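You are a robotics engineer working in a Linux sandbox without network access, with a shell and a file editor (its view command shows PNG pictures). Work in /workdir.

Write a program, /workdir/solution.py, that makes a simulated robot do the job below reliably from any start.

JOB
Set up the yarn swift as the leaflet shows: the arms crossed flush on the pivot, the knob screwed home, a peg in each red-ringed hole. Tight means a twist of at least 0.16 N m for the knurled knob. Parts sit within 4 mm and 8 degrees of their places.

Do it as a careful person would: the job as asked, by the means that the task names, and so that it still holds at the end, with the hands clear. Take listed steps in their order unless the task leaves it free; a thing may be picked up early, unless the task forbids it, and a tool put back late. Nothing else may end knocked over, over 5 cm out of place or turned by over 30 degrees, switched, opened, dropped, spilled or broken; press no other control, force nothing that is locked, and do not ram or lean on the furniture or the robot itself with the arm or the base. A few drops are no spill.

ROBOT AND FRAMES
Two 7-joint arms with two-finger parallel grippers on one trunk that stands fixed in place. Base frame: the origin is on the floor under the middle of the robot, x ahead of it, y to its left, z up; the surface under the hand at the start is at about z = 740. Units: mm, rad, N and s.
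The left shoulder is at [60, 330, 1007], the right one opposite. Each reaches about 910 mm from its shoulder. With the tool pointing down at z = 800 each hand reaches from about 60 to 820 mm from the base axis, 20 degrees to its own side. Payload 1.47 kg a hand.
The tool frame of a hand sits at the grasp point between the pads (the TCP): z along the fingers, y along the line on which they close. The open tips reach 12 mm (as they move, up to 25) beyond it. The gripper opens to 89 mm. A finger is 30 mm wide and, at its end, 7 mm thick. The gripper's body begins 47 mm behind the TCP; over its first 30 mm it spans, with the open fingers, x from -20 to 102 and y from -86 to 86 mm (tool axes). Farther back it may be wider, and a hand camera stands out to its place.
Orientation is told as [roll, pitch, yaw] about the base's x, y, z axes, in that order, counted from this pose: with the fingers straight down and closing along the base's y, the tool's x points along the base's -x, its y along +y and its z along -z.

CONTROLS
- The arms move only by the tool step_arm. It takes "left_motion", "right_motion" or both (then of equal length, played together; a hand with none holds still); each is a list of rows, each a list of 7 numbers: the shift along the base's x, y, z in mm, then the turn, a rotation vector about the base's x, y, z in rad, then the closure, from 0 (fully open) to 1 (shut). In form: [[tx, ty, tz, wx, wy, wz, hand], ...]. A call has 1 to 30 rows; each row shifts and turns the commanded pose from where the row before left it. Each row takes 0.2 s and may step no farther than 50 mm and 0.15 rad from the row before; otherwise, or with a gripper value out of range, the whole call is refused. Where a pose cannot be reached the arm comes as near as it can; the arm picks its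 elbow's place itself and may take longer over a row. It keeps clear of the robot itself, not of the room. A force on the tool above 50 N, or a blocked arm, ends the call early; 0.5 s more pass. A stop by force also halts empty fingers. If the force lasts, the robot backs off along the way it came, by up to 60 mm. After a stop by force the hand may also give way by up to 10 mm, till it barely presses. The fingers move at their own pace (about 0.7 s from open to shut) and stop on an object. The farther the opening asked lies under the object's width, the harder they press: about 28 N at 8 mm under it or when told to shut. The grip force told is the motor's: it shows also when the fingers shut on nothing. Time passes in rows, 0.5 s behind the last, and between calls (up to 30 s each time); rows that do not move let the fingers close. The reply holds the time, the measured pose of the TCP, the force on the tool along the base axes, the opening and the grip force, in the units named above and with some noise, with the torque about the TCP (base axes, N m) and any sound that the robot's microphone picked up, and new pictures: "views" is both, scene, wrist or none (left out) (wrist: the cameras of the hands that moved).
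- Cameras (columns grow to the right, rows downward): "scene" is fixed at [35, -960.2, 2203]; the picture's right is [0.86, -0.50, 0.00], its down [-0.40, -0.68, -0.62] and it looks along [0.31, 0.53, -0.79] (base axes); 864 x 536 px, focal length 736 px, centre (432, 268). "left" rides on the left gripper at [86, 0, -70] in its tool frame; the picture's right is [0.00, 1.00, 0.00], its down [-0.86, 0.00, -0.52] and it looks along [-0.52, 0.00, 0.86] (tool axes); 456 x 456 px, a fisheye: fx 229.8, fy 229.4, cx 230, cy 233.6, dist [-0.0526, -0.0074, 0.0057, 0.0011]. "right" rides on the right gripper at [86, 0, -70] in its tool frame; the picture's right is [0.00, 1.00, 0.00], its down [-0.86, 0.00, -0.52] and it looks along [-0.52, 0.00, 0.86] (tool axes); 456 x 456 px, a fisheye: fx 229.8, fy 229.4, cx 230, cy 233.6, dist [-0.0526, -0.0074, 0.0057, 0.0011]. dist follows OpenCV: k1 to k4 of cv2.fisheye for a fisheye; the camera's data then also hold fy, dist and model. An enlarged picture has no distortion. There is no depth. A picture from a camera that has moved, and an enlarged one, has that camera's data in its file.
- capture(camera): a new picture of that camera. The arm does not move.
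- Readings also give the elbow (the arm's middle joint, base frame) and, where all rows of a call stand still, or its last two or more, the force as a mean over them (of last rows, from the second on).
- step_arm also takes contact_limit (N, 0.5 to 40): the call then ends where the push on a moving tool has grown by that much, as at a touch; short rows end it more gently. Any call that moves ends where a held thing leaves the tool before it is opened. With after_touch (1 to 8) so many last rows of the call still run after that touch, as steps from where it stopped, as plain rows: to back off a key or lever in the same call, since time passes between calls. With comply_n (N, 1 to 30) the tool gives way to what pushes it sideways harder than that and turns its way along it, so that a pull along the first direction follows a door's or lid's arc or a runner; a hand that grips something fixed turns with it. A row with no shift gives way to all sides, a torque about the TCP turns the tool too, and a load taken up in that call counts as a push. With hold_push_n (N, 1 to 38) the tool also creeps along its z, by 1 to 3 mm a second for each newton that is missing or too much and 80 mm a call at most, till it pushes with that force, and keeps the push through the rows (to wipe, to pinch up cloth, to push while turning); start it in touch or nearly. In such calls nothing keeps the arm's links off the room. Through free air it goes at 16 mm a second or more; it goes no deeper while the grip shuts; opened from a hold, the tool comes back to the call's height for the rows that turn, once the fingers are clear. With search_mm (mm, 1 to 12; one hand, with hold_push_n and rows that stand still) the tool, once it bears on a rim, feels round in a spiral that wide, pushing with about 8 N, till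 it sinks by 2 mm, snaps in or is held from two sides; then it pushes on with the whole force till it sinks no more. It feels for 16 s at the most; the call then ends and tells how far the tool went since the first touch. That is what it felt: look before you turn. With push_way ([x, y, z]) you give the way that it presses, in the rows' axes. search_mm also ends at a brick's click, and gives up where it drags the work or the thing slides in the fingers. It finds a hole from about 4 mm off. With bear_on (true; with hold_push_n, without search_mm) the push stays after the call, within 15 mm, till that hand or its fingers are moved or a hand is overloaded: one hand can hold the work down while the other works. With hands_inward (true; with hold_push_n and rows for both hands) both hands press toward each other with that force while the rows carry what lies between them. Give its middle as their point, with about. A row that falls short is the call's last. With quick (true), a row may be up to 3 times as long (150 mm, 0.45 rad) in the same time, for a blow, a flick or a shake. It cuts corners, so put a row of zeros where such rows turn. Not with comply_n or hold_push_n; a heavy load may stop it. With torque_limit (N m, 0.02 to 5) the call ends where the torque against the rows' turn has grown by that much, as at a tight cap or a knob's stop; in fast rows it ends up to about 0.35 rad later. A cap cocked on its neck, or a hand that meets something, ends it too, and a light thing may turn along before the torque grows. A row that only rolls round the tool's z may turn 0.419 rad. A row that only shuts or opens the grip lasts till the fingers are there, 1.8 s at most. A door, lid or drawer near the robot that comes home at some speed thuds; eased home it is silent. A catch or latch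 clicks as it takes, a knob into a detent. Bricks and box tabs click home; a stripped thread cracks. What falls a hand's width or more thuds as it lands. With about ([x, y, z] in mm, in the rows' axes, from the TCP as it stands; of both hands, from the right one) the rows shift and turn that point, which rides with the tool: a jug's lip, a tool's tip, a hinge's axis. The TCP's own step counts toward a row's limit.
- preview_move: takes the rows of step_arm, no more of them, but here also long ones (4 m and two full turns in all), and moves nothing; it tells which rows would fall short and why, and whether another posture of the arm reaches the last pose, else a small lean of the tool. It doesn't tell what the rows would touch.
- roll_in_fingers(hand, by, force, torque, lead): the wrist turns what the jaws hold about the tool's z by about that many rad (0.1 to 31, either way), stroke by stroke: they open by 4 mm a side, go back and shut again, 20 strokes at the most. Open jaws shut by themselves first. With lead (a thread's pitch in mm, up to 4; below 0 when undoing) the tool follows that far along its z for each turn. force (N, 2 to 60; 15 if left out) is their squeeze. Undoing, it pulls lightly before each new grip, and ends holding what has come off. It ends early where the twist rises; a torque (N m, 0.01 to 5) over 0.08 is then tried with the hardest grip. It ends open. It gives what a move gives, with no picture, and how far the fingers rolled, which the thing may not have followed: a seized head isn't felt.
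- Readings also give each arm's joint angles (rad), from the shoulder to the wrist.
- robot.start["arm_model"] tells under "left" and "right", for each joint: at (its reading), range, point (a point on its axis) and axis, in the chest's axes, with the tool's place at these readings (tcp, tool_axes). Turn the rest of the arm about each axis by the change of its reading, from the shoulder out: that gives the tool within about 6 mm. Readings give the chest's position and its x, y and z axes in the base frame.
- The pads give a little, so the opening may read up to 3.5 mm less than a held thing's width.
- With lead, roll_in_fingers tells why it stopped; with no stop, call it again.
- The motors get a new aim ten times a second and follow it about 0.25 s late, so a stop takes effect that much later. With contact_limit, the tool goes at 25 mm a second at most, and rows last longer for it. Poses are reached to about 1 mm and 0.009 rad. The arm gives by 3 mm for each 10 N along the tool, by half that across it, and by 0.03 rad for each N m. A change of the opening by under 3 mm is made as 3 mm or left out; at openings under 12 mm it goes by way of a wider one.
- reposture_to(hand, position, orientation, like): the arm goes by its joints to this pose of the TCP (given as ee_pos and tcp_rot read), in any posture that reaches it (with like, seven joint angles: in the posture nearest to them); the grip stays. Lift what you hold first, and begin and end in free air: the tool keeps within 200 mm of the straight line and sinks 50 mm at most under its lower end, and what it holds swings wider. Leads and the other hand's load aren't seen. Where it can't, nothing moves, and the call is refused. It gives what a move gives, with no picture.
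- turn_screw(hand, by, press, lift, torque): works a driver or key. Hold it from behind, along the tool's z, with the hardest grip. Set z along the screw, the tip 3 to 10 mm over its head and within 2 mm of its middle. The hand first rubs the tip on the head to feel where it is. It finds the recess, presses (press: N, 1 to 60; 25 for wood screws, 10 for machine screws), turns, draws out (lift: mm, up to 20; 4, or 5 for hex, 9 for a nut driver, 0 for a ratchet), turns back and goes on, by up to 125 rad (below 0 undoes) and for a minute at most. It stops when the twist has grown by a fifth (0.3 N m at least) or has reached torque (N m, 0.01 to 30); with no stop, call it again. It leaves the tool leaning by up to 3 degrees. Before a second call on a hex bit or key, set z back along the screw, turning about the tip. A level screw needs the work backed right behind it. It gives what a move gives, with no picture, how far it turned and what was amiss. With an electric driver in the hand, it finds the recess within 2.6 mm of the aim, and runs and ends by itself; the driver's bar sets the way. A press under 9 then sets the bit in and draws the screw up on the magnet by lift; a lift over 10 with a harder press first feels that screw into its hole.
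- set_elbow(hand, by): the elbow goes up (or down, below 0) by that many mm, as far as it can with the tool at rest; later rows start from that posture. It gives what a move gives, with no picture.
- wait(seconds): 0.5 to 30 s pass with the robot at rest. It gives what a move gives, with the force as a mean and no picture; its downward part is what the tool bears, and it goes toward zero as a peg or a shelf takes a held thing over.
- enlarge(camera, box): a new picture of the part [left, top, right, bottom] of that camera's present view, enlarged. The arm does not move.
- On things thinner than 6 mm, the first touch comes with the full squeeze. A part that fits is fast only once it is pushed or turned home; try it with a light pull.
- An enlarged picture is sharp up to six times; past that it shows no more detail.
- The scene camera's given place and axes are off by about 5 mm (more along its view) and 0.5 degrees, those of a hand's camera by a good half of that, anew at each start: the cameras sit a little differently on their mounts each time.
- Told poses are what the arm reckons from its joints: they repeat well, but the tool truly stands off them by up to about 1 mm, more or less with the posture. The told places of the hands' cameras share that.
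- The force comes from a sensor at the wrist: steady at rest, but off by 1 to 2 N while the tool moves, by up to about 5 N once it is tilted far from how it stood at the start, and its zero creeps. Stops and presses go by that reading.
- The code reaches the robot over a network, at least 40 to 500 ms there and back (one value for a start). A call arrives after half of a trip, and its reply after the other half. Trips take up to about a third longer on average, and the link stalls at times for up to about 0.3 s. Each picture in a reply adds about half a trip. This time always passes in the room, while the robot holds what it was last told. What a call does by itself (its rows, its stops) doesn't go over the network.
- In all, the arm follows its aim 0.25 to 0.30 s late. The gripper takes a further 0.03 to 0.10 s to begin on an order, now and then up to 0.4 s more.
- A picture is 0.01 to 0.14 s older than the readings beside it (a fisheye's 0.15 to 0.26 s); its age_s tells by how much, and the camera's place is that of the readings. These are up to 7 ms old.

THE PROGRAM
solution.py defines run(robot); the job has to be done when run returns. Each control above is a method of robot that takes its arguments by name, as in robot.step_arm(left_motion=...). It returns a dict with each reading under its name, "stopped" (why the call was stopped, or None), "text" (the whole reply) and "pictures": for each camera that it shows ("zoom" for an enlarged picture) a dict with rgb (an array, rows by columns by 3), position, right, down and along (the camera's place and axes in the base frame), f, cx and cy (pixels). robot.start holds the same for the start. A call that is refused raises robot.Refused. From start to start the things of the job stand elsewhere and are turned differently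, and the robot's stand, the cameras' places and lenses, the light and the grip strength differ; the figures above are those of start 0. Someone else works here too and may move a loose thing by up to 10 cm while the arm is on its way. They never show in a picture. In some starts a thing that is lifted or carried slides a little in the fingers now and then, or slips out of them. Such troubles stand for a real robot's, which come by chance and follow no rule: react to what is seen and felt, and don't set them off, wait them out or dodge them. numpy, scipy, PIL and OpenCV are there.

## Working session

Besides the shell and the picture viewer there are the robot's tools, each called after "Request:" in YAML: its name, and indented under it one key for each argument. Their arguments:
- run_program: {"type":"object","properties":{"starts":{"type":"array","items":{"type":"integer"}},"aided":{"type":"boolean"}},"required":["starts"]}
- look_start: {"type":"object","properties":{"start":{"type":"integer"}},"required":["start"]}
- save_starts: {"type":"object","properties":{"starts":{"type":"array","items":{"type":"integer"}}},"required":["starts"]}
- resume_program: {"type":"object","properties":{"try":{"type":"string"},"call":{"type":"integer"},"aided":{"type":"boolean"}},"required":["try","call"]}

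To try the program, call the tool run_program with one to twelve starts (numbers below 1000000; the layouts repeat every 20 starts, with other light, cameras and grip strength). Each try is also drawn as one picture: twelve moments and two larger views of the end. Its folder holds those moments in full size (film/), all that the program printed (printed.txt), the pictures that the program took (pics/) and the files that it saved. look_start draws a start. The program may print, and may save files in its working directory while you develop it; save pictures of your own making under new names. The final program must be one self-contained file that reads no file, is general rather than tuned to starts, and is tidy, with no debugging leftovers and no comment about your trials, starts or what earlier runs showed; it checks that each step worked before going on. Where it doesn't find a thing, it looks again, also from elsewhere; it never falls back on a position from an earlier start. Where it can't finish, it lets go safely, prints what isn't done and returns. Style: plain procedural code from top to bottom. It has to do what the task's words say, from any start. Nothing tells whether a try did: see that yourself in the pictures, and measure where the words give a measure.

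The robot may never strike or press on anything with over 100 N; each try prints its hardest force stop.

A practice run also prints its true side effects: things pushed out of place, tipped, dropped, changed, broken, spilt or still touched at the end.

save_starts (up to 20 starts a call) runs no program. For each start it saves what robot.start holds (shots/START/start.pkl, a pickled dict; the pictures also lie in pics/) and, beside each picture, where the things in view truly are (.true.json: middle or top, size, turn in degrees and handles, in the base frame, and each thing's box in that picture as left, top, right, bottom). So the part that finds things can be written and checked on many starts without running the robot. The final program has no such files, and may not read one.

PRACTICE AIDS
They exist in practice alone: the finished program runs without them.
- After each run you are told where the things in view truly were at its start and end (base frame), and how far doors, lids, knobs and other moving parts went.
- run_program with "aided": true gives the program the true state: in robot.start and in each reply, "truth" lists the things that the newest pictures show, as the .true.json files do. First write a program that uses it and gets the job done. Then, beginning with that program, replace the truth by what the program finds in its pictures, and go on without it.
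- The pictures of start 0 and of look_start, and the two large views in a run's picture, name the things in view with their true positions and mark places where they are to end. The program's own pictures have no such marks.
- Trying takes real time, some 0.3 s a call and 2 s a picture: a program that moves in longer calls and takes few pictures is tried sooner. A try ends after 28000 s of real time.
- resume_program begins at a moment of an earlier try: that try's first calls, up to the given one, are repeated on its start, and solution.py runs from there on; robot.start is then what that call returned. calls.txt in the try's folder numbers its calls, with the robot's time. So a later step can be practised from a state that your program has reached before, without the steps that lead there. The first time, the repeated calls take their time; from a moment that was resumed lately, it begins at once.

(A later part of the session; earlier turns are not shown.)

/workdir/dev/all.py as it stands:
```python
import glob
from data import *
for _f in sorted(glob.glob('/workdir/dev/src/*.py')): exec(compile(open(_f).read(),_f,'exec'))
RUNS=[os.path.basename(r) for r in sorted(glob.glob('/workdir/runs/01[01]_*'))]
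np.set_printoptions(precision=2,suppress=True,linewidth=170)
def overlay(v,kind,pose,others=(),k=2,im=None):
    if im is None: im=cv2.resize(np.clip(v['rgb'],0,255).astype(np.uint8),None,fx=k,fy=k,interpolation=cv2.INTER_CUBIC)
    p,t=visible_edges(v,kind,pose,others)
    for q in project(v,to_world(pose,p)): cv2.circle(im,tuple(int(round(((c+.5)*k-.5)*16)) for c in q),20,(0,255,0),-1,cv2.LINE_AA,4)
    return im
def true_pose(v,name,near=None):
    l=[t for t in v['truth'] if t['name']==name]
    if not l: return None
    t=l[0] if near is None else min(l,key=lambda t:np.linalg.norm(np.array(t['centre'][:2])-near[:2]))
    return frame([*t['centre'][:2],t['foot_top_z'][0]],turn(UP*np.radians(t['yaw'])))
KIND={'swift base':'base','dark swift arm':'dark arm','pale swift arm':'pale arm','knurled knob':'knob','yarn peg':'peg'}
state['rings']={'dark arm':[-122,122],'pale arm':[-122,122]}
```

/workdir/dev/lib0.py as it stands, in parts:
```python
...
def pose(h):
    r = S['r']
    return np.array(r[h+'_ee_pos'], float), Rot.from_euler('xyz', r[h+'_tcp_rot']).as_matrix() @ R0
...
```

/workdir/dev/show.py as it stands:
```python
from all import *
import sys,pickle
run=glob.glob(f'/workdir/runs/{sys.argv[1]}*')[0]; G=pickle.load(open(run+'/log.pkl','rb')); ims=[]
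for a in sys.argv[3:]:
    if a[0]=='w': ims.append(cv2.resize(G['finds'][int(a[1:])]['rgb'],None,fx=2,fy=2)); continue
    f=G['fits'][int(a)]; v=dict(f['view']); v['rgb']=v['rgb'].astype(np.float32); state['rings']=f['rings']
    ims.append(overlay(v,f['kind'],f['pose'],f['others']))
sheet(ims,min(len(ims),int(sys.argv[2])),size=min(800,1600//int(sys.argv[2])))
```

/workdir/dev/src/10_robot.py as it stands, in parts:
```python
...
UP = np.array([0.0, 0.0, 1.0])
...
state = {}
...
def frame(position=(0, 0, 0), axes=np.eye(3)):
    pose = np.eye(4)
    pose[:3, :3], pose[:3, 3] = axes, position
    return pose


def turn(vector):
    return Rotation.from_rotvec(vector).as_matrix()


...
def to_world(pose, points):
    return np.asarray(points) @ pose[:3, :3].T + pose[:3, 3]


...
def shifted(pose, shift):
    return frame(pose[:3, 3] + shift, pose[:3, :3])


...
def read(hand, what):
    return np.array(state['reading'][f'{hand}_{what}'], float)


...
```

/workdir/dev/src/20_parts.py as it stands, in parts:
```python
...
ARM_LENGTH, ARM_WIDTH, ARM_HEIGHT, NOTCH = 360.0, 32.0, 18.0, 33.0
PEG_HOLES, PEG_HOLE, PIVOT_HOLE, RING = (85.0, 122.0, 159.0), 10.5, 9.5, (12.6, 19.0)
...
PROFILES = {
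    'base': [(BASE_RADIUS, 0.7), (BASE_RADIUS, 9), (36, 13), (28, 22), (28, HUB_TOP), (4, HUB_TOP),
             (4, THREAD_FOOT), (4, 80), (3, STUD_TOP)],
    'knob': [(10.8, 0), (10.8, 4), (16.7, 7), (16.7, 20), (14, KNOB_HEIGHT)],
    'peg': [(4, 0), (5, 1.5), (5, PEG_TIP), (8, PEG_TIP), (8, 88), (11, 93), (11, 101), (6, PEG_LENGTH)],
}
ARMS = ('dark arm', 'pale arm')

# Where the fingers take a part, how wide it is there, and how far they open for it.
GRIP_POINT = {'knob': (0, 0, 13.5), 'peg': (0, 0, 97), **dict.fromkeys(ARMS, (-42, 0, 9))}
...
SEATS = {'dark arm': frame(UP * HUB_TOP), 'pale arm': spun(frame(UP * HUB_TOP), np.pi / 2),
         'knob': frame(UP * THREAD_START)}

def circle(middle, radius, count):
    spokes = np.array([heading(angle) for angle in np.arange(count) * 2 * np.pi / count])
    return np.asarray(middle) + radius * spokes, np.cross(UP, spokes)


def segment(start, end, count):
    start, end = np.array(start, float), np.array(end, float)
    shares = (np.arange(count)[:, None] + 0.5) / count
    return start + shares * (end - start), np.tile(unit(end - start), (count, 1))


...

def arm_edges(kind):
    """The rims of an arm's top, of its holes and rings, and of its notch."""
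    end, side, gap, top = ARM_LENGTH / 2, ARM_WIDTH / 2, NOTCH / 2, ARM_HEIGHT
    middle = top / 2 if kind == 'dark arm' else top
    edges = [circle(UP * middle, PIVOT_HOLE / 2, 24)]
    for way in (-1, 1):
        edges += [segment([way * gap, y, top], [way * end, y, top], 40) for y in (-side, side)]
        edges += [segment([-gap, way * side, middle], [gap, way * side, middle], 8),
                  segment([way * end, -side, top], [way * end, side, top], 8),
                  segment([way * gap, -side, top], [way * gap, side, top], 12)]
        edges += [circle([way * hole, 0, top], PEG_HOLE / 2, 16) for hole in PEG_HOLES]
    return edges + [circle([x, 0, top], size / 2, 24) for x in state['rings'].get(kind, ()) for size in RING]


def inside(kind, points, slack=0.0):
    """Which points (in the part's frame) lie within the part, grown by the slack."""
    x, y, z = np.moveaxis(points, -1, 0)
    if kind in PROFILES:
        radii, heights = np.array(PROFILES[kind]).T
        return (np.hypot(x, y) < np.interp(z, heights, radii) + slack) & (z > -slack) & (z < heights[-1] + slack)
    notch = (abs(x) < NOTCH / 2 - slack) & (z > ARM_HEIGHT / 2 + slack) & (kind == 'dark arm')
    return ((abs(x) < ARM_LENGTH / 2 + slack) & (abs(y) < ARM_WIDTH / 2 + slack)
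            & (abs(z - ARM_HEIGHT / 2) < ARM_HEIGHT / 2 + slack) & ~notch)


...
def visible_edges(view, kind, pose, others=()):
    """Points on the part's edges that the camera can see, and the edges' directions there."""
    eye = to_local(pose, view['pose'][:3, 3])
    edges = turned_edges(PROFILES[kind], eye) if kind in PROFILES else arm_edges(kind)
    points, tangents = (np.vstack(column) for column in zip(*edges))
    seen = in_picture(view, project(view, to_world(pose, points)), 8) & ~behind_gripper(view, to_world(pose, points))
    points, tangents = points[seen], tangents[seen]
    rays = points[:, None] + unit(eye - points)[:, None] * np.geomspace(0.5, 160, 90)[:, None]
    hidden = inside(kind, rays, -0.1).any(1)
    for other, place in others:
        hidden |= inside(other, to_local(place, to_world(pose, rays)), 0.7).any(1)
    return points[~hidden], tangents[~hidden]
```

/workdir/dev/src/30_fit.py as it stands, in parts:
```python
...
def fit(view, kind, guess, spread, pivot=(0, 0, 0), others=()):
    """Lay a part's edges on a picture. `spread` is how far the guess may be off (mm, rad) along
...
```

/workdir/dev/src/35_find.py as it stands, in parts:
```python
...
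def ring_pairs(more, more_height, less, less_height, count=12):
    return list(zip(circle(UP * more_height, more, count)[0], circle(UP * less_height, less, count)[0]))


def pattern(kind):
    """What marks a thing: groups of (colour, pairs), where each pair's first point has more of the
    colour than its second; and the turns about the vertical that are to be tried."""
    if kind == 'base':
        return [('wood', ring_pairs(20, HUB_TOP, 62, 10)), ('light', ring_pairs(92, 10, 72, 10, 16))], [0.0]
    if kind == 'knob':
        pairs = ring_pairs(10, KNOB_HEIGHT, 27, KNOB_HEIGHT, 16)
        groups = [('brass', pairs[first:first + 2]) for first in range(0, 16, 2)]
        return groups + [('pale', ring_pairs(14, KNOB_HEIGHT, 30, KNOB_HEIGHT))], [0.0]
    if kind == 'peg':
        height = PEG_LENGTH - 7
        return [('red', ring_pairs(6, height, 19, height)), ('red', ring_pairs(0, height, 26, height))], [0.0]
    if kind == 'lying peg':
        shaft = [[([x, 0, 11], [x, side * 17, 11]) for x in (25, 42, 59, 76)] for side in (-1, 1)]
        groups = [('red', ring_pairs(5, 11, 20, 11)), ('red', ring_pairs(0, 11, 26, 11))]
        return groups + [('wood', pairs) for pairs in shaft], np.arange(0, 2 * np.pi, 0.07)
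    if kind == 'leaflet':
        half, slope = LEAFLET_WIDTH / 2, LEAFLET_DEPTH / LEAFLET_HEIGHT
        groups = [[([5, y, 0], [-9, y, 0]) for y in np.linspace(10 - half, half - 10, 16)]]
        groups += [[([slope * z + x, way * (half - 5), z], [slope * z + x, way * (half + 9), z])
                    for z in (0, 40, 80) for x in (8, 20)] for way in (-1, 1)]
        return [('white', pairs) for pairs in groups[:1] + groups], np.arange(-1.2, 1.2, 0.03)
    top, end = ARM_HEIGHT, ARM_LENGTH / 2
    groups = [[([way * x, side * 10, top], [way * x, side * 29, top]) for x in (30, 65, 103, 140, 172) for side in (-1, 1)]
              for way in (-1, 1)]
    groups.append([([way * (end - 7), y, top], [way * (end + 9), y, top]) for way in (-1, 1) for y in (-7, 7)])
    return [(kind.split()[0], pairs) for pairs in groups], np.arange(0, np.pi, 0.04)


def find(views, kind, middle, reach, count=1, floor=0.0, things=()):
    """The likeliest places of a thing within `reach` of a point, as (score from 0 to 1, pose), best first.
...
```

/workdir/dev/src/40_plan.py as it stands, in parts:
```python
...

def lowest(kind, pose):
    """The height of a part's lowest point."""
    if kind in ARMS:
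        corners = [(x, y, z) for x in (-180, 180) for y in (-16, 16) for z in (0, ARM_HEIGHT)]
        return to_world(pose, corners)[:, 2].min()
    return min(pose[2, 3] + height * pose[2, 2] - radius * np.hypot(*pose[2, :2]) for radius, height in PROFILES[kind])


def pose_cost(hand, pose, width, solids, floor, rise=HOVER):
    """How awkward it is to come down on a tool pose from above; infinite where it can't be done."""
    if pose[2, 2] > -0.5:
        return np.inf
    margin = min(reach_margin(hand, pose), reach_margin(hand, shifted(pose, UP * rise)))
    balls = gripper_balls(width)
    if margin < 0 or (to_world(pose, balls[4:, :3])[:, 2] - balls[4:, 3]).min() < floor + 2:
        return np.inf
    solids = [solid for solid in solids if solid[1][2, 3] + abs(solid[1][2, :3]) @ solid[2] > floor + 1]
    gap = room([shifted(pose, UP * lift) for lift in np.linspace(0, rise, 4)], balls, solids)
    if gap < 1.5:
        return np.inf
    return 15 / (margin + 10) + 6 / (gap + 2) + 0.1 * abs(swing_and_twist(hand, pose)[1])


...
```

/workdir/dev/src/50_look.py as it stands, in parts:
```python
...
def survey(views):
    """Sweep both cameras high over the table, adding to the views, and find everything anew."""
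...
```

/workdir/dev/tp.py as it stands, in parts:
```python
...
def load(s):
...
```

View /workdir/dev/m1.png

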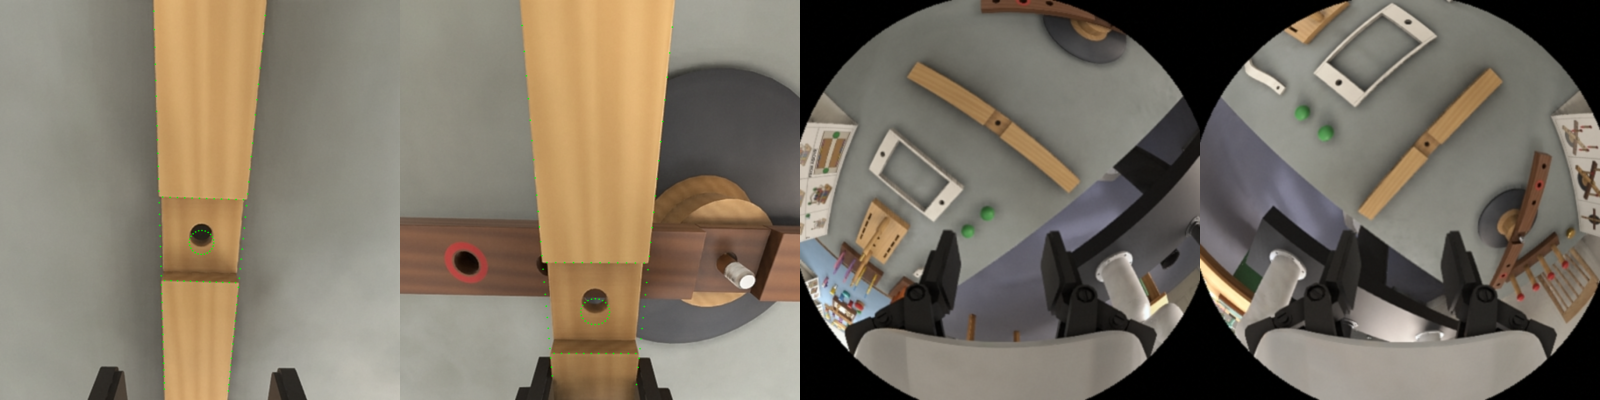

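```bash
cd /workdir/runs; echo == 25; grep -E 'lower|TROUBLE' 019_start25/log.txt | cut -c1-150 | sed -n '3,16p'; echo == 34; grep -E 'pick|TROUBLE|survey|relay|lower|sits|stop|calib' 019_start34/log.txt | cut -c1-170; echo == 39;  grep -E 'pick|TROUBLE|survey|relay|lower|sits|calib' 019_start39/log.txt | cut -c1-200
```

```text
== 25
210s  lower True at [0.6, -0.5, 0.2] F [0.5, -0.2, 1.0]
296s TROUBLE in sight_seat the dark arm and its place could not be made out [565.4, 103.9, 861.8]
312s  lower True at [0.4, 0.5, 2.3] F [0.5, -0.5, 1.4]
392s TROUBLE in sight_seat the dark arm and its place could not be made out [565.4, 103.7, 862.8]
408s  lower True at [0.2, 0.3, 0.9] F [0.3, 0.0, -0.3]
506s  lower False at [0.68, -0.29, 12.57] F [0.6, -1.1, 0.4]
518s  lower False at [0.98, -0.19, 12.67] F [0.4, -0.2, 0.1]
527s TROUBLE in sight_seat the dark arm and its place could not be made out [651.0, 5.3, 863.5]
546s  lower False at [0.55, 0.24, 6.83] F [-0.2, -1.0, 2.8]
554s  lower False at [0.65, 0.94, 6.83] F [0.2, -0.5, 0.2]
569s  lower False at [0.42, 0.64, 5.78] F [0.2, -0.4, 0.7]
579s  lower False at [0.52, 0.24, 5.78] F [-0.1, -1.2, 1.7]
590s  lower False at [-0.07, 0.49, 5.88] F [0.6, 0.0, 0.5]
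599s  lower False at [1.13, 0.59, 5.68] F [0.3, -0.3, 0.4]
== 34
47s survey 10 [638.0, -173.0] [('dark arm', False, 584, 1, 740), ('pale arm', False, 560, 151, 740), ('peg', False, 560, -398, 747), ('peg', False, 608, -383, 747), ('peg
72s calibrate right base True [-2.97, -1.8, -5.89]
94s calibrate left base True [2.93, -0.39, -1.94]
122s pick True dark arm right lean (0, 0) w 32.0 F 28.3 twist -0.75
140s  stop right stopped in row 26 (right hand): the force on the tool changed by as mu [611.2, -202.8, 816.8]
140s  lower True at [-0.56, 0.42, -0.11] F [0.1, -0.2, -0.3]
144s sits dark arm True
158s pick True pale arm right lean (0, 0) w 32.0 F 27.7 twist -0.83
182s  stop right stopped in row 3 (right hand): the force on the tool changed by as muc [610.9, -143.5, 824.6]
182s  lower False at [0.06, 0.51, 9.67] F [0.0, -0.2, -0.4]
190s  stop right stopped in row 10 (right hand): the force on the tool changed by as mu [611.1, -143.9, 815.7]
190s  lower True at [0.26, 0.11, 0.77] F [-0.4, -0.4, 0.2]
193s sits pale arm True
193s TROUBLE in travel no clear way for the hand [610.3, -143.8, 870.7]
244s survey 12 [641.0, -170.0] [('peg', False, 662, -365, 747), ('peg', False, 563, -395, 747), ('peg', False, 614, -380, 747), ('peg', False, 713, -353, 747), ('knob', F
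263s  stop right stopped in row 6 (right hand): the force on the tool changed by as muc [778.7, -393.5, 783.8]
263s TROUBLE in pick_up the fingers met something on their way down [778.7, -393.5, 783.8]
313s survey 12 [641.0, -173.0] [('peg', False, 713, -353, 747), ('peg', False, 563, -395, 747), ('peg', False, 665, -368, 747), ('peg', False, 614, -383, 747), ('knob', F
340s pick True knob right lean (0.4, 0) w 33.5 F 27.6 twist 1.27
355s  stop right stopped in row 7 (right hand): the force on the tool changed by as muc [641.1, -177.9, 848.8]
355s  lower True at [0.22, 0.36, 1.28] F [2.3, 1.5, -2.7]
359s sits knob True
492s  stop right stopped in row 6 (right hand): the torque grew by the amount asked; th [641.4, -174.3, 837.9]
511s sits knob True
533s pick True peg right lean (0.2, 0) w 21.4 F 27.7 twist 0.33
550s  stop right stopped in row 16 (right hand): the force on the tool changed by as mu [725.0, -87.0, 903.0]
550s  lower True at [-0.38, 0.73, -2.26] F [0.2, 0.0, 1.0]
554s sits peg True
567s pick True peg right lean (0, 0) w 21.4 F 28.3 twist 0.36
587s  stop right stopped in row 16 (right hand): the force on the tool changed by as mu [554.3, -85.7, 903.2]
587s  lower True at [-0.17, 0.57, -1.86] F [0.3, -0.4, 1.0]
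591s sits peg True
606s pick True peg right lean (0.2, 0) w 21.4 F 27.6 twist 0.07
620s  stop right stopped in row 16 (right hand): the force on the tool changed by as mu [725.2, -262.6, 903.5]
620s  lower True at [0.77, -0.23, -2.03] F [0.3, -0.5, 1.1]
624s sits peg True
639s pick True peg right lean (0, 0) w 21.4 F 28.0 twist -0.13
656s  stop right stopped in row 16 (right hand): the force on the tool changed by as mu [555.0, -259.5, 902.9]
656s  lower True at [-0.24, -0.15, -2.41] F [0.0, -0.4, 1.0]
660s sits peg True
== 39
35s survey 10 [710.0, -182.0] [('dark arm', False, 632, 139, 740), ('pale arm', False, 647, 226, 740), ('peg', False, 497, -353, 747), ('peg', False, 548, -356, 747), ('peg', False, 599, -359, 747), (
56s calibrate right base False [0.0, 0.0, 0.0]
75s calibrate right base True [-0.05, 1.83, -5.3]
92s pick True dark arm right lean (0.2, 0) w 32.0 F 28.0 twist -0.73
108s  lower True at [0.67, 0.35, 0.19] F [0.5, -0.1, 0.0]
111s sits dark arm True
123s pick True pale arm right lean (0.6, 0) w 32.0 F 27.8 twist -1.02
139s  lower True at [0.49, -0.11, -0.61] F [0.2, -0.1, 0.1]
142s sits pale arm True
156s pick True knob right lean (0.2, 0) w 33.7 F 28.0 twist 0.84
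164s  lower True at [-0.03, 0.02, 0.99] F [-0.3, 0.2, -0.3]
168s sits knob True
289s sits knob True
309s pick True peg right lean (0.6, 0) w 21.6 F 27.8 twist -1.02
321s  lower True at [0.15, -0.01, -2.51] F [0.6, 0.3, 1.0]
324s sits peg True
335s pick True peg right lean (0, 0) w 21.6 F 28.4 twist 0.06
348s  lower True at [-0.24, 0.3, -1.37] F [0.3, 0.3, 0.9]
351s sits peg True
363s pick True peg right lean (0.4, 0) w 21.6 F 27.7 twist -0.89
375s  lower True at [0.63, 0.59, -1.74] F [0.5, 0.1, 1.3]
378s sits peg True
388s pick True peg right lean (0, 0) w 21.6 F 28.3 twist 0.06
400s  lower True at [0.43, -0.36, -2.35] F [0.2, 0.2, 1.0]
403s sits peg True
418s sits peg False
425s sits peg False
431s sits peg False
439s sits peg False
439s TROUBLE in mount no loose peg was found [549.6, -124.2, 1006.8]
472s survey 12 [710.0, -182.0] [('peg', True, 629, -269, 795), ('peg', True, 626, -95, 795), ('peg', True, 800, -266, 795), ('peg', True, 797, -95, 795)]
490s pick True peg right lean (0, 0) w 21.6 F 27.7 twist -0.11
502s  lower True at [0.37, -0.33, -2.32] F [0.0, -0.1, 1.0]
506s sits peg False
506s TROUBLE in mount the peg does not sit right [630.3, -270.3, 957.7]
540s survey 12 [713.0, -185.0] [('peg', True, 626, -269, 795), ('peg', True, 797, -269, 795), ('peg', True, 629, -92, 795), ('peg', True, 797, -98, 795)]
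560s pick True peg right lean (0, 0) w 21.6 F 27.7 twist -0.11
574s  lower True at [-0.2, -0.03, -2.36] F [0.2, 1.0, 0.8]
577s sits peg True
591s pick True peg right lean (0.6, 0) w 21.6 F 27.6 twist 0.59
602s  lower True at [-0.24, 0.02, -2.36] F [0.2, 0.8, 1.0]
606s sits peg True
615s pick True peg right lean (0.4, 0) w 21.6 F 27.5 twist -0.09
629s  lower True at [0.0, -0.32, -1.91] F [-0.1, 0.5, 0.6]
632s sits peg True
642s pick True peg right lean (0, 0) w 21.6 F 28.0 twist 0.13
652s  lower True at [0.13, 0.74, -1.63] F [0.1, 0.1, 0.6]
655s sits peg True
668s sits peg False
675s sits peg False
675s TROUBLE in mount no loose peg was found [753.9, -222.6, 994.2]
710s survey 12 [716.0, -179.0] [('peg', True, 791, -275, 795), ('peg', True, 806, -104, 795)]
736s pick True peg right lean (0.6, 0) w 21.6 F 27.7 twist -0.36
746s  lower True at [0.34, 0.05, -2.44] F [-0.3, 0.6, 1.1]
749s sits peg True
759s pick True peg right lean (0.4, 0) w 21.6 F 27.8 twist -0.09
767s  lower True at [0.31, -0.08, -2.05] F [-0.1, 0.4, 0.5]
770s sits peg True
783s sits peg False
790s sits peg False
796s sits peg False
804s sits peg False
```

```bash
cd /workdir/runs; awk '$1+0>=403 && $1+0<=440' 019_start39/log.txt | cut -c1-150; echo; awk '$1+0>=244 && $1+0<=264' 019_start34/log.txt | grep -E 'knob|steer|stop'| cut -c1-260; grep -E 'leaflet' 019_start34/log.txt; grep -E 'find dark arm 50|find peg 55' 019_start*/log.txt | awk '$1 ~ /:[3-9][0-9][0-9]s/' | cut -c10-110 | awk 'NR%3==0' | head -30
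```

```text
403s  fit 42 peg  0.95 d [0.66, -0.37, -0.43] [-0.05, 0.09, -0.0] at [630.02, -269.78, 794.57]
403s sits peg True
411s  find dark arm 50 views to 16 [(0.73, 675, -221)]
411s  find peg 55 views to 16 [(0.0, 581, -318)]
411s  fit 43 peg  0.18 d [1.04, -2.3, 3.55] [0.6, 0.5, -0.0] at [591.91, -309.9, 798.56]
411s  fit 44 peg  0.19 d [1.93, 1.35, 4.39] [-1.38, -0.5, -0.0] at [594.22, -308.42, 802.94]
414s  fit 45 peg  0.16 d [1.26, -6.34, 1.6] [-2.82, -2.66, 0.0] at [601.46, -312.72, 796.79]
414s  fit 46 peg  0.22 d [1.22, -0.17, -1.72] [0.16, -2.45, 0.0] at [604.75, -309.36, 795.35]
418s  fit 47 peg  0.21 d [6.54, 0.59, 1.23] [1.78, 1.14, -0.0] at [591.86, -303.43, 796.28]
418s  fit 48 peg  0.21 d [0.88, -1.09, -0.0] [0.59, 0.96, 0.0] at [591.73, -303.95, 796.3]
418s sits peg False
418s  find peg 55 views to 16 [(0.02, 769, -125)]
418s  fit 49 peg  0.22 d [-0.83, 0.07, -3.04] [0.43, -3.18, -0.0] at [762.65, -131.04, 792.09]
418s  fit 50 peg  0.26 d [1.39, -5.71, -2.1] [-1.18, -1.09, -0.0] at [770.02, -133.98, 790.13]
422s  fit 51 peg  0.18 d [-0.96, -0.39, 0.01] [-0.63, -0.53, -0.0] at [761.37, -135.13, 795.02]
422s  fit 52 peg  0.18 d [0.11, -0.14, 0.06] [-0.37, -0.31, -0.0] at [762.22, -135.19, 795.09]
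425s  fit 53 peg  0.21 d [-1.07, 0.74, 1.52] [-0.52, -2.75, -0.0] at [762.53, -132.1, 796.61]
425s  fit 54 peg  0.21 d [0.19, -0.03, 0.26] [-0.13, -0.62, -0.0] at [763.4, -131.5, 796.93]
425s sits peg False
425s  find peg 55 views to 16 [(0.0, 754, -315)]
425s  fit 55 peg  0.2 d [-0.58, -1.25, -2.22] [4.54, 0.4, -0.0] at [760.4, -311.04, 793.03]
425s  fit 56 peg  0.2 d [-1.39, 2.58, -3.9] [0.98, -0.23, -0.0] at [758.24, -314.85, 789.48]
428s  fit 57 peg  0.0 d [0.0, 0.0, 0.0] [0.0, 0.0, 0.0] at [763.13, -306.6, 795.0]
428s  fit 58 peg  0.0 d [0.0, 0.0, 0.0] [0.0, 0.0, 0.0] at [763.13, -306.6, 795.0]
431s  fit 59 peg  0.0 d [0.0, 0.0, 0.0] [0.0, 0.0, 0.0] at [763.13, -306.6, 795.0]
431s  fit 60 peg  0.0 d [0.0, 0.0, 0.0] [0.0, 0.0, 0.0] at [763.13, -306.6, 795.0]
431s sits peg False
431s  find peg 55 views to 16 [(0.0, 579, -145)]
431s  fit 61 peg  0.04 d [0.38, 0.98, 1.89] [0.4, -2.18, -0.0] at [584.57, -135.32, 796.95]
431s  fit 62 peg  0.04 d [4.12, 0.28, 5.06] [-0.13, 1.05, -0.0] at [582.76, -133.64, 802.13]
435s  fit 63 peg  0.0 d [0.0, 0.0, 0.0] [0.0, 0.0, 0.0] at [588.1, -136.61, 795.0]
435s  fit 64 peg  0.0 d [0.0, 0.0, 0.0] [0.0, 0.0, 0.0] at [588.1, -136.61, 795.0]
439s  fit 65 peg  0.0 d [0.0, 0.0, 0.0] [0.0, 0.0, 0.0] at [588.1, -136.61, 795.0]
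439s  fit 66 peg  0.0 d [0.0, 0.0, 0.0] [0.0, 0.0, 0.0] at [588.1, -136.61, 795.0]
439s sits peg False
439s TROUBLE in mount no loose peg was found [549.6, -124.2, 1006.8]

244s  find knob 0 views to 22 [(0.92, 776, -389), (0.61, 566, 733)]
244s survey 12 [641.0, -170.0] [('peg', False, 662, -365, 747), ('peg', False, 563, -395, 747), ('peg', False, 614, -380, 747), ('peg', False, 713, -353, 747), ('knob', False, 776, -389, 740)]
257s  fit 14 knob  0.79 d [4.14, -5.38, 0.31] [0.02, -0.07, 0.0] at [780.16, -394.38, 740.31]
257s  fit 15 knob  0.8 d [0.02, -0.01, 0.04] [0.01, -0.05, 0.0] at [780.19, -394.38, 740.35]
261s  steer [0.0, 0.66, -0.04]
263s  stop right stopped in row 6 (right hand): the force on the tool changed by as muc [778.7, -393.5, 783.8]
47s  find leaflet 0 views to 10 [(0.85, 794, 544), (0.79, 800, -146)]
244s  find leaflet 0 views to 22 [(0.84, 794, 544), (0.46, 806, -140)]
313s  find leaflet 0 views to 34 [(0.85, 794, 541), (0.64, 803, -143)]
24/log.txt:438s  find peg 55 views to 14 [(1.0, 577, -209)]
24/log.txt:438s  find peg 55 views to 14 [(1.0, 415, -254)]
26/log.txt:571s  find peg 55 views to 14 [(0.98, 677, -10)]
26/log.txt:571s  find peg 55 views to 14 [(0.98, 505, -11)]
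27/log.txt:443s  find peg 55 views to 14 [(1.0, 560, -172)]
27/log.txt:443s  find peg 55 views to 14 [(1.0, 558, -3)]
28/log.txt:474s  find peg 55 views to 14 [(0.84, 364, -169)]
28/log.txt:474s  find peg 55 views to 14 [(1.0, 359, 3)]
30/log.txt:493s  find dark arm 50 views to 46 [(0.96, 593, 37)]
30/log.txt:608s  find dark arm 50 views to 58 [(0.96, 593, 37)]
31/log.txt:357s  find dark arm 50 views to 12 [(0.97, 577, 54)]
31/log.txt:504s  find peg 55 views to 14 [(1.0, 679, 122)]
32/log.txt:349s  find dark arm 50 views to 12 [(0.94, 549, 367)]
32/log.txt:482s  find peg 55 views to 14 [(1.0, 672, 368)]
34/log.txt:313s  find dark arm 50 views to 34 [(0.91, 641, -173)]
34/log.txt:669s  find dark arm 50 views to 38 [(0.88, 640, -173)]
34/log.txt:669s  find peg 55 views to 38 [(1.0, 728, -258)]
37/log.txt:503s  find dark arm 50 views to 14 [(0.8, 464, -200)]
37/log.txt:503s  find peg 55 views to 14 [(1.0, 553, -128)]
38/log.txt:522s  find dark arm 50 views to 36 [(0.73, 722, -113)]
38/log.txt:661s  find dark arm 50 views to 38 [(0.67, 733, -102)]
38/log.txt:661s  find peg 55 views to 38 [(0.85, 808, -200)]
39/log.txt:411s  find peg 55 views to 16 [(0.0, 581, -318)]
39/log.txt:431s  find peg 55 views to 16 [(0.0, 579, -145)]
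39/log.txt:472s  find peg 55 views to 28 [(0.99, 626, -95), (0.95, 800, -266)]
39/log.txt:472s  find dark arm 50 views to 28 [(0.76, 710, -182)]
39/log.txt:540s  find peg 55 views to 40 [(0.99, 797, -269), (0.97, 629, -92)]
39/log.txt:540s  find dark arm 50 views to 40 [(0.69, 713, -185)]
39/log.txt:661s  find peg 55 views to 42 [(0.75, 811, -98)]
39/log.txt:710s  find dark arm 50 views to 54 [(0.77, 716, -179)]
```

```bash
cd /workdir/dev
python - <<'E'
s=open('src/20_parts.py').read()
a=s.index("def arm_edges"); b=s.index("def inside")
s=s[:a]+'''def arm_edges(kind, up):
    """The rims of the face of an arm that looks up: its outline, its notch, its holes and rings."""
    end, side, gap, half = ARM_LENGTH / 2, ARM_WIDTH / 2, NOTCH / 2, ARM_HEIGHT / 2
    notched = half + half * NOTCH_SIDE[kind]
    if abs(up[1]) > 0.7:
        outline = [(end, ARM_HEIGHT - notched), (end, notched), (gap, notched), (gap, half)]
        corners = np.array([(x, np.sign(up[1]) * side, z) for x, z in outline + [(-x, z) for x, z in outline[::-1]]])
        return [segment(a, b, int(8 + np.linalg.norm(a - b) / 5)) for a, b in zip(corners, np.roll(corners, 1, 0))]
    top = half + half * np.sign(up[2])
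    middle = half if top == notched else top
    edges = [circle(UP * middle, PIVOT_HOLE / 2, 24)]
    for way in (-1, 1):
        edges += [segment([way * gap, y, top], [way * end, y, top], 40) for y in (-side, side)]
        edges += [segment([-gap, way * side, middle], [gap, way * side, middle], 8),
                  segment([way * end, -side, top], [way * end, side, top], 8),
                  segment([way * gap, -side, top], [way * gap, side, top], 12)]
    if top:
        edges += [circle([way * hole, 0, top], PEG_HOLE / 2, 16) for way in (-1, 1) for hole in PEG_HOLES]
        edges += [circle([x, 0, top], size / 2, 24) for x in state['rings'].get(kind, ()) for size in RING]
    return edges


'''+s[b:]
s=s.replace("notch = (abs(x) < NOTCH / 2 - slack) & (z > ARM_HEIGHT / 2 + slack) & (kind == 'dark arm')","notch = (abs(x) < NOTCH / 2 - slack) & ((z - ARM_HEIGHT / 2) * NOTCH_SIDE[kind] > slack)")
s=s.replace("ARMS = ('dark arm', 'pale arm')\n","ARMS = ('dark arm', 'pale arm')\nNOTCH_SIDE = {'dark arm': 1, 'pale arm': -1}\n")
s=s.replace("else arm_edges(kind)","else arm_edges(kind, pose[2, :3])")
s=s.replace('''def circle(middle''','''def lowest(kind, pose):
    """The height of a part's lowest point."""
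    if kind in ARMS:
        corners = [(x, y, z) for x in (-180, 180) for y in (-16, 16) for z in (0, ARM_HEIGHT)]
        return to_world(pose, corners)[:, 2].min()
    return min(pose[2, 3] + height * pose[2, 2] - radius * np.hypot(*pose[2, :2]) for radius, height in PROFILES[kind])


def roll_of(pose):
    """By how many quarter turns an arm lies rolled over."""
    return round(np.arctan2(pose[2, 1], pose[2, 2]) / (np.pi / 2)) % 4


def rolled(pose, quarters):
    """An arm's pose after rolling it on the spot."""
    middle, axes = UP * ARM_HEIGHT / 2, turn([quarters * np.pi / 2, 0, 0])
    result = pose @ frame(middle - axes @ middle, axes)
    return shifted(result, UP * (lowest(ARMS[0], pose) - lowest(ARMS[0], result)))


def circle(middle''',1)
open('src/20_parts.py','w').write(s)
s=open('src/40_plan.py').read()
a=s.index("def lowest"); b=s.index("def pose_cost")
s=s[:a]+s[b:]
open('src/40_plan.py','w').write(s)
s=open('src/35_find.py').read()
s=s.replace("""    if kind == 'knob':
        pairs = ring_pairs(10""","""    if kind == 'cross':
        arms = [(colour, to_world(seat, pairs)) for arm, seat in state['mounted'] if arm in ARMS
                for colour, pairs in pattern(arm)[0]]
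        return pattern('base')[0][1:] * 2 + arms, np.arange(0, np.pi, 0.04)
    if kind == 'knob':
        pairs = ring_pairs(10""")
open('src/35_find.py','w').write(s)
E
cat > t.py <<'E'
from all import *
import pickle,re
state['rings']={}
def V(v): v=dict(v); v['rgb']=v['rgb'].astype(np.float32); return v
for run in sorted(glob.glob('/workdir/runs/019_*')):
    G=pickle.load(open(run+'/log.pkl','rb')); out=''
    # attitudes
    seen=set()
    for i,f in enumerate(G['fits']):
        k=f['kind']
        if k in ARMS and not f['view']['held'] and f['pose'][2,3]<750 and f['spread'][0]==8 and (key:=f['view']['rgb'][::50,::50].tobytes()) not in seen and len(seen)<2:
            seen.add(key); v=V(f['view']); g=G['fits'][i-1]['guess']; r=[]
            for q in range(4):
                fs=[fit(v,k,rolled(g,q)@frame([x,0,0]),[8,5,8,.08,.06,.05],UP*9) for x in(-15,0,15)]; p,s=max(fs,key=lambda a:a[1]); r.append((q,round(s,2),len(visible_edges(v,k,p)[0]),round(lowest(k,p))))
            print(run[-2:],i,k,r)
    # cross
    for l in G['lines']:
        m=re.match(r'(\d+)s  find dark arm 50 views to (\d+) \[\(([\d.]+), (-?\d+), (-?\d+)',l)
        if m and float(m[3])>.5 and int(m[2])>10:
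            n=int(m[2]); vs=[V(v) for v in G['finds'][n-2:n]]
            t=int(m[1]); both=any('sits pale arm True' in x and int(x.split('s')[0])<t for x in G['lines'])
            if G['finds'][n-1]['clock']-G['finds'][n-3]['clock']<12: continue
            state['mounted']=[('base',np.eye(4))]+[(a,SEATS[a]) for a in ARMS[:1+both]]
            r=find(vs,'cross',[int(m[4]),int(m[5])],150,2)
            out+=f" |{t}s old {m[3]} {m[4]},{m[5]} new {r[0][0]:.2f} {r[0][1][0,3]:.0f},{r[0][1][1,3]:.0f} 2nd {r[1][0]:.2f}"
    print(run[-2:],out)
E
python t.py
```

```text
24  |313s old 0.95 477,-150 new 0.89 477,-150 2nd 0.16 |438s old 0.86 476,-151 new 0.83 476,-151 2nd 0.15
25 8 dark arm [(0, 0.7, 119, 739), (1, 0.59, 90, 710), (2, 0.89, 119, 739), (3, 0.63, 91, 710)]
25 69 dark arm [(0, 0.72, 117, 738), (1, 0.6, 90, 711), (2, 0.9, 119, 738), (3, 0.65, 93, 700)]
25 
26  |439s old 0.88 595,71 new 0.88 595,71 2nd 0.22 |571s old 0.64 581,84 new 0.26 593,60 2nd 0.16
27  |311s old 0.89 648,-85 new 0.84 648,-88 2nd 0.24 |443s old 0.83 648,-85 new 0.78 645,-88 2nd 0.27
28  |351s old 0.98 448,-82 new 0.85 451,-82 2nd 0.17 |474s old 0.89 452,-81 new 0.81 452,-81 2nd 0.17
30 16 pale arm [(0, 0.72, 120, 739), (1, 0.51, 93, 711), (2, 0.97, 120, 739), (3, 0.54, 94, 708)]
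30 77 pale arm [(0, 0.72, 120, 739), (1, 0.52, 92, 718), (2, 0.97, 120, 739), (3, 0.53, 91, 719)]
30 
31  |357s old 0.97 577,54 new 0.84 583,57 2nd 0.19 |504s old 0.93 575,54 new 0.82 581,57 2nd 0.22
32  |349s old 0.94 549,367 new 0.84 552,370 2nd 0.17 |482s old 0.9 547,368 new 0.82 553,368 2nd 0.20
34  |519s old 0.96 644,-174 new 0.87 641,-174 2nd 0.19 |669s old 0.88 640,-173 new 0.84 643,-173 2nd 0.18
37  |388s old 0.82 460,-202 new 0.81 463,-205 2nd 0.19 |503s old 0.8 464,-200 new 0.79 464,-200 2nd 0.18
38 12 pale arm [(0, 0.87, 114, 739), (1, 0.55, 88, 699), (2, 0.76, 115, 736), (3, 0.53, 90, 702)]
38  |430s old 0.96 724,-114 new 0.93 724,-114 2nd 0.20 |661s old 0.67 733,-102 new 0.30 730,-129 2nd 0.30
39  |296s old 0.78 714,-185 new 0.85 714,-182 2nd 0.33 |411s old 0.73 675,-221 new 0.32 771,-230 2nd 0.31 |661s old 0.7 729,-170 new 0.31 714,-182 2nd 0.28 |776s old 0.69 675,-220 new 0.30 771,-232 2nd 0.30
```

```bash
cd /workdir/dev && python show.py 019_start39 4 w14 w15 && cp m.png m1.png && python show.py 019_start26 4 w12 w13 && python -c "
import cv2,numpy as np
cv2.imwrite('m.png',np.hstack([cv2.imread('m1.png'),cv2.imread('m.png')]))"
```

```text
(no output)
```

View /workdir/dev/m.png

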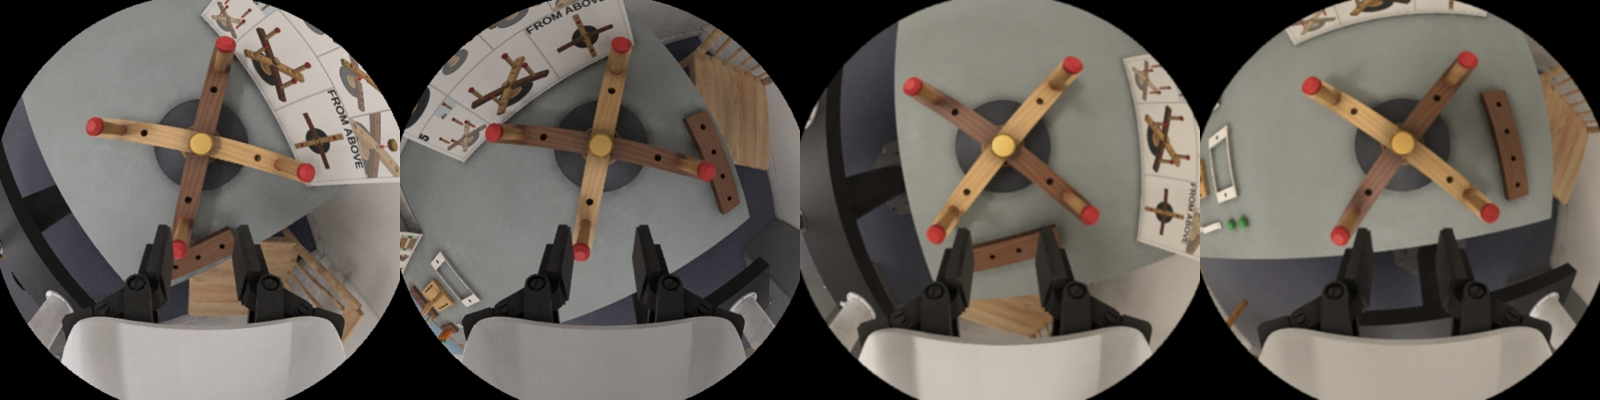

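```bash
cd /workdir/dev && python - <<'E'
s=open('src/35_find.py').read()
s=s.replace("for colour, pairs in pattern(arm)[0]]","for colour, pairs in pattern(arm)[0][:2]]")
open('src/35_find.py','w').write(s)
s=open('t.py').read()
s=s.replace("len(seen)<2","len(seen)<0").replace("if G['finds'][n-1]['clock']-G['finds'][n-3]['clock']<12: continue","if G['finds'][n-1]['clock']-G['finds'][n-3]['clock']<12: vs=[V(v) for v in G['finds'][n-12:n]]").replace("old {m[3]} {m[4]},{m[5]} new","{len(vs)}v").replace("[int(m[4]),int(m[5])],150,2","[560,100],[420,750] if len(vs)>2 else 300,2")
open('t.py','w').write(s)
E
python t.py | cut -c1-230
```

```text
24  |313s 2v 0.87 476,-149 2nd 0.27 |438s 2v 0.81 476,-149 2nd 0.29
25 
26  |439s 2v 0.85 596,73 2nd 0.22 |571s 2v 0.72 593,73 2nd 0.22
27  |311s 2v 0.82 644,-86 2nd 0.25 |443s 2v 0.77 644,-86 2nd 0.26
28  |351s 2v 0.82 452,-80 2nd 0.27 |474s 2v 0.77 452,-77 2nd 0.26
30  |262s 12v 0.93 590,37 2nd 0.57 |262s 12v 0.93 590,37 2nd 0.57 |384s 12v 0.95 593,37 2nd 0.56 |384s 12v 0.95 593,37 2nd 0.56 |493s 12v 0.94 593,37 2nd 0.56 |493s 12v 0.94 593,37 2nd 0.56 |608s 12v 0.95 593,37 2nd 0.56 |608s 12v
31  |357s 2v 0.81 584,58 2nd 0.28 |504s 2v 0.81 584,58 2nd 0.30
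32  |349s 2v 0.83 554,370 2nd 0.22 |482s 2v 0.80 554,370 2nd 0.24
34  |244s 12v 0.86 641,-173 2nd 0.23 |244s 12v 0.86 641,-173 2nd 0.23 |313s 12v 0.82 638,-173 2nd 0.23 |313s 12v 0.82 638,-173 2nd 0.23 |519s 2v 0.85 644,-176 2nd 0.24 |669s 2v 0.80 644,-176 2nd 0.23
37  |388s 2v 0.75 467,-200 2nd 0.28 |503s 2v 0.75 464,-200 2nd 0.29
38  |191s 12v 0.87 716,-113 2nd 0.56 |191s 12v 0.87 716,-113 2nd 0.56 |430s 2v 0.91 725,-113 2nd 0.27 |522s 12v 0.77 719,-113 2nd 0.24 |522s 12v 0.77 719,-113 2nd 0.24 |661s 2v 0.74 719,-113 2nd 0.24
39  |296s 2v 0.90 716,-182 2nd 0.23 |411s 2v 0.74 713,-182 2nd 0.25 |472s 12v 0.81 710,-182 2nd 0.25 |472s 12v 0.81 710,-182 2nd 0.25 |540s 12v 0.78 713,-179 2nd 0.23 |540s 12v 0.78 713,-179 2nd 0.23 |661s 2v 0.75 716,-182 2nd 0.2
```

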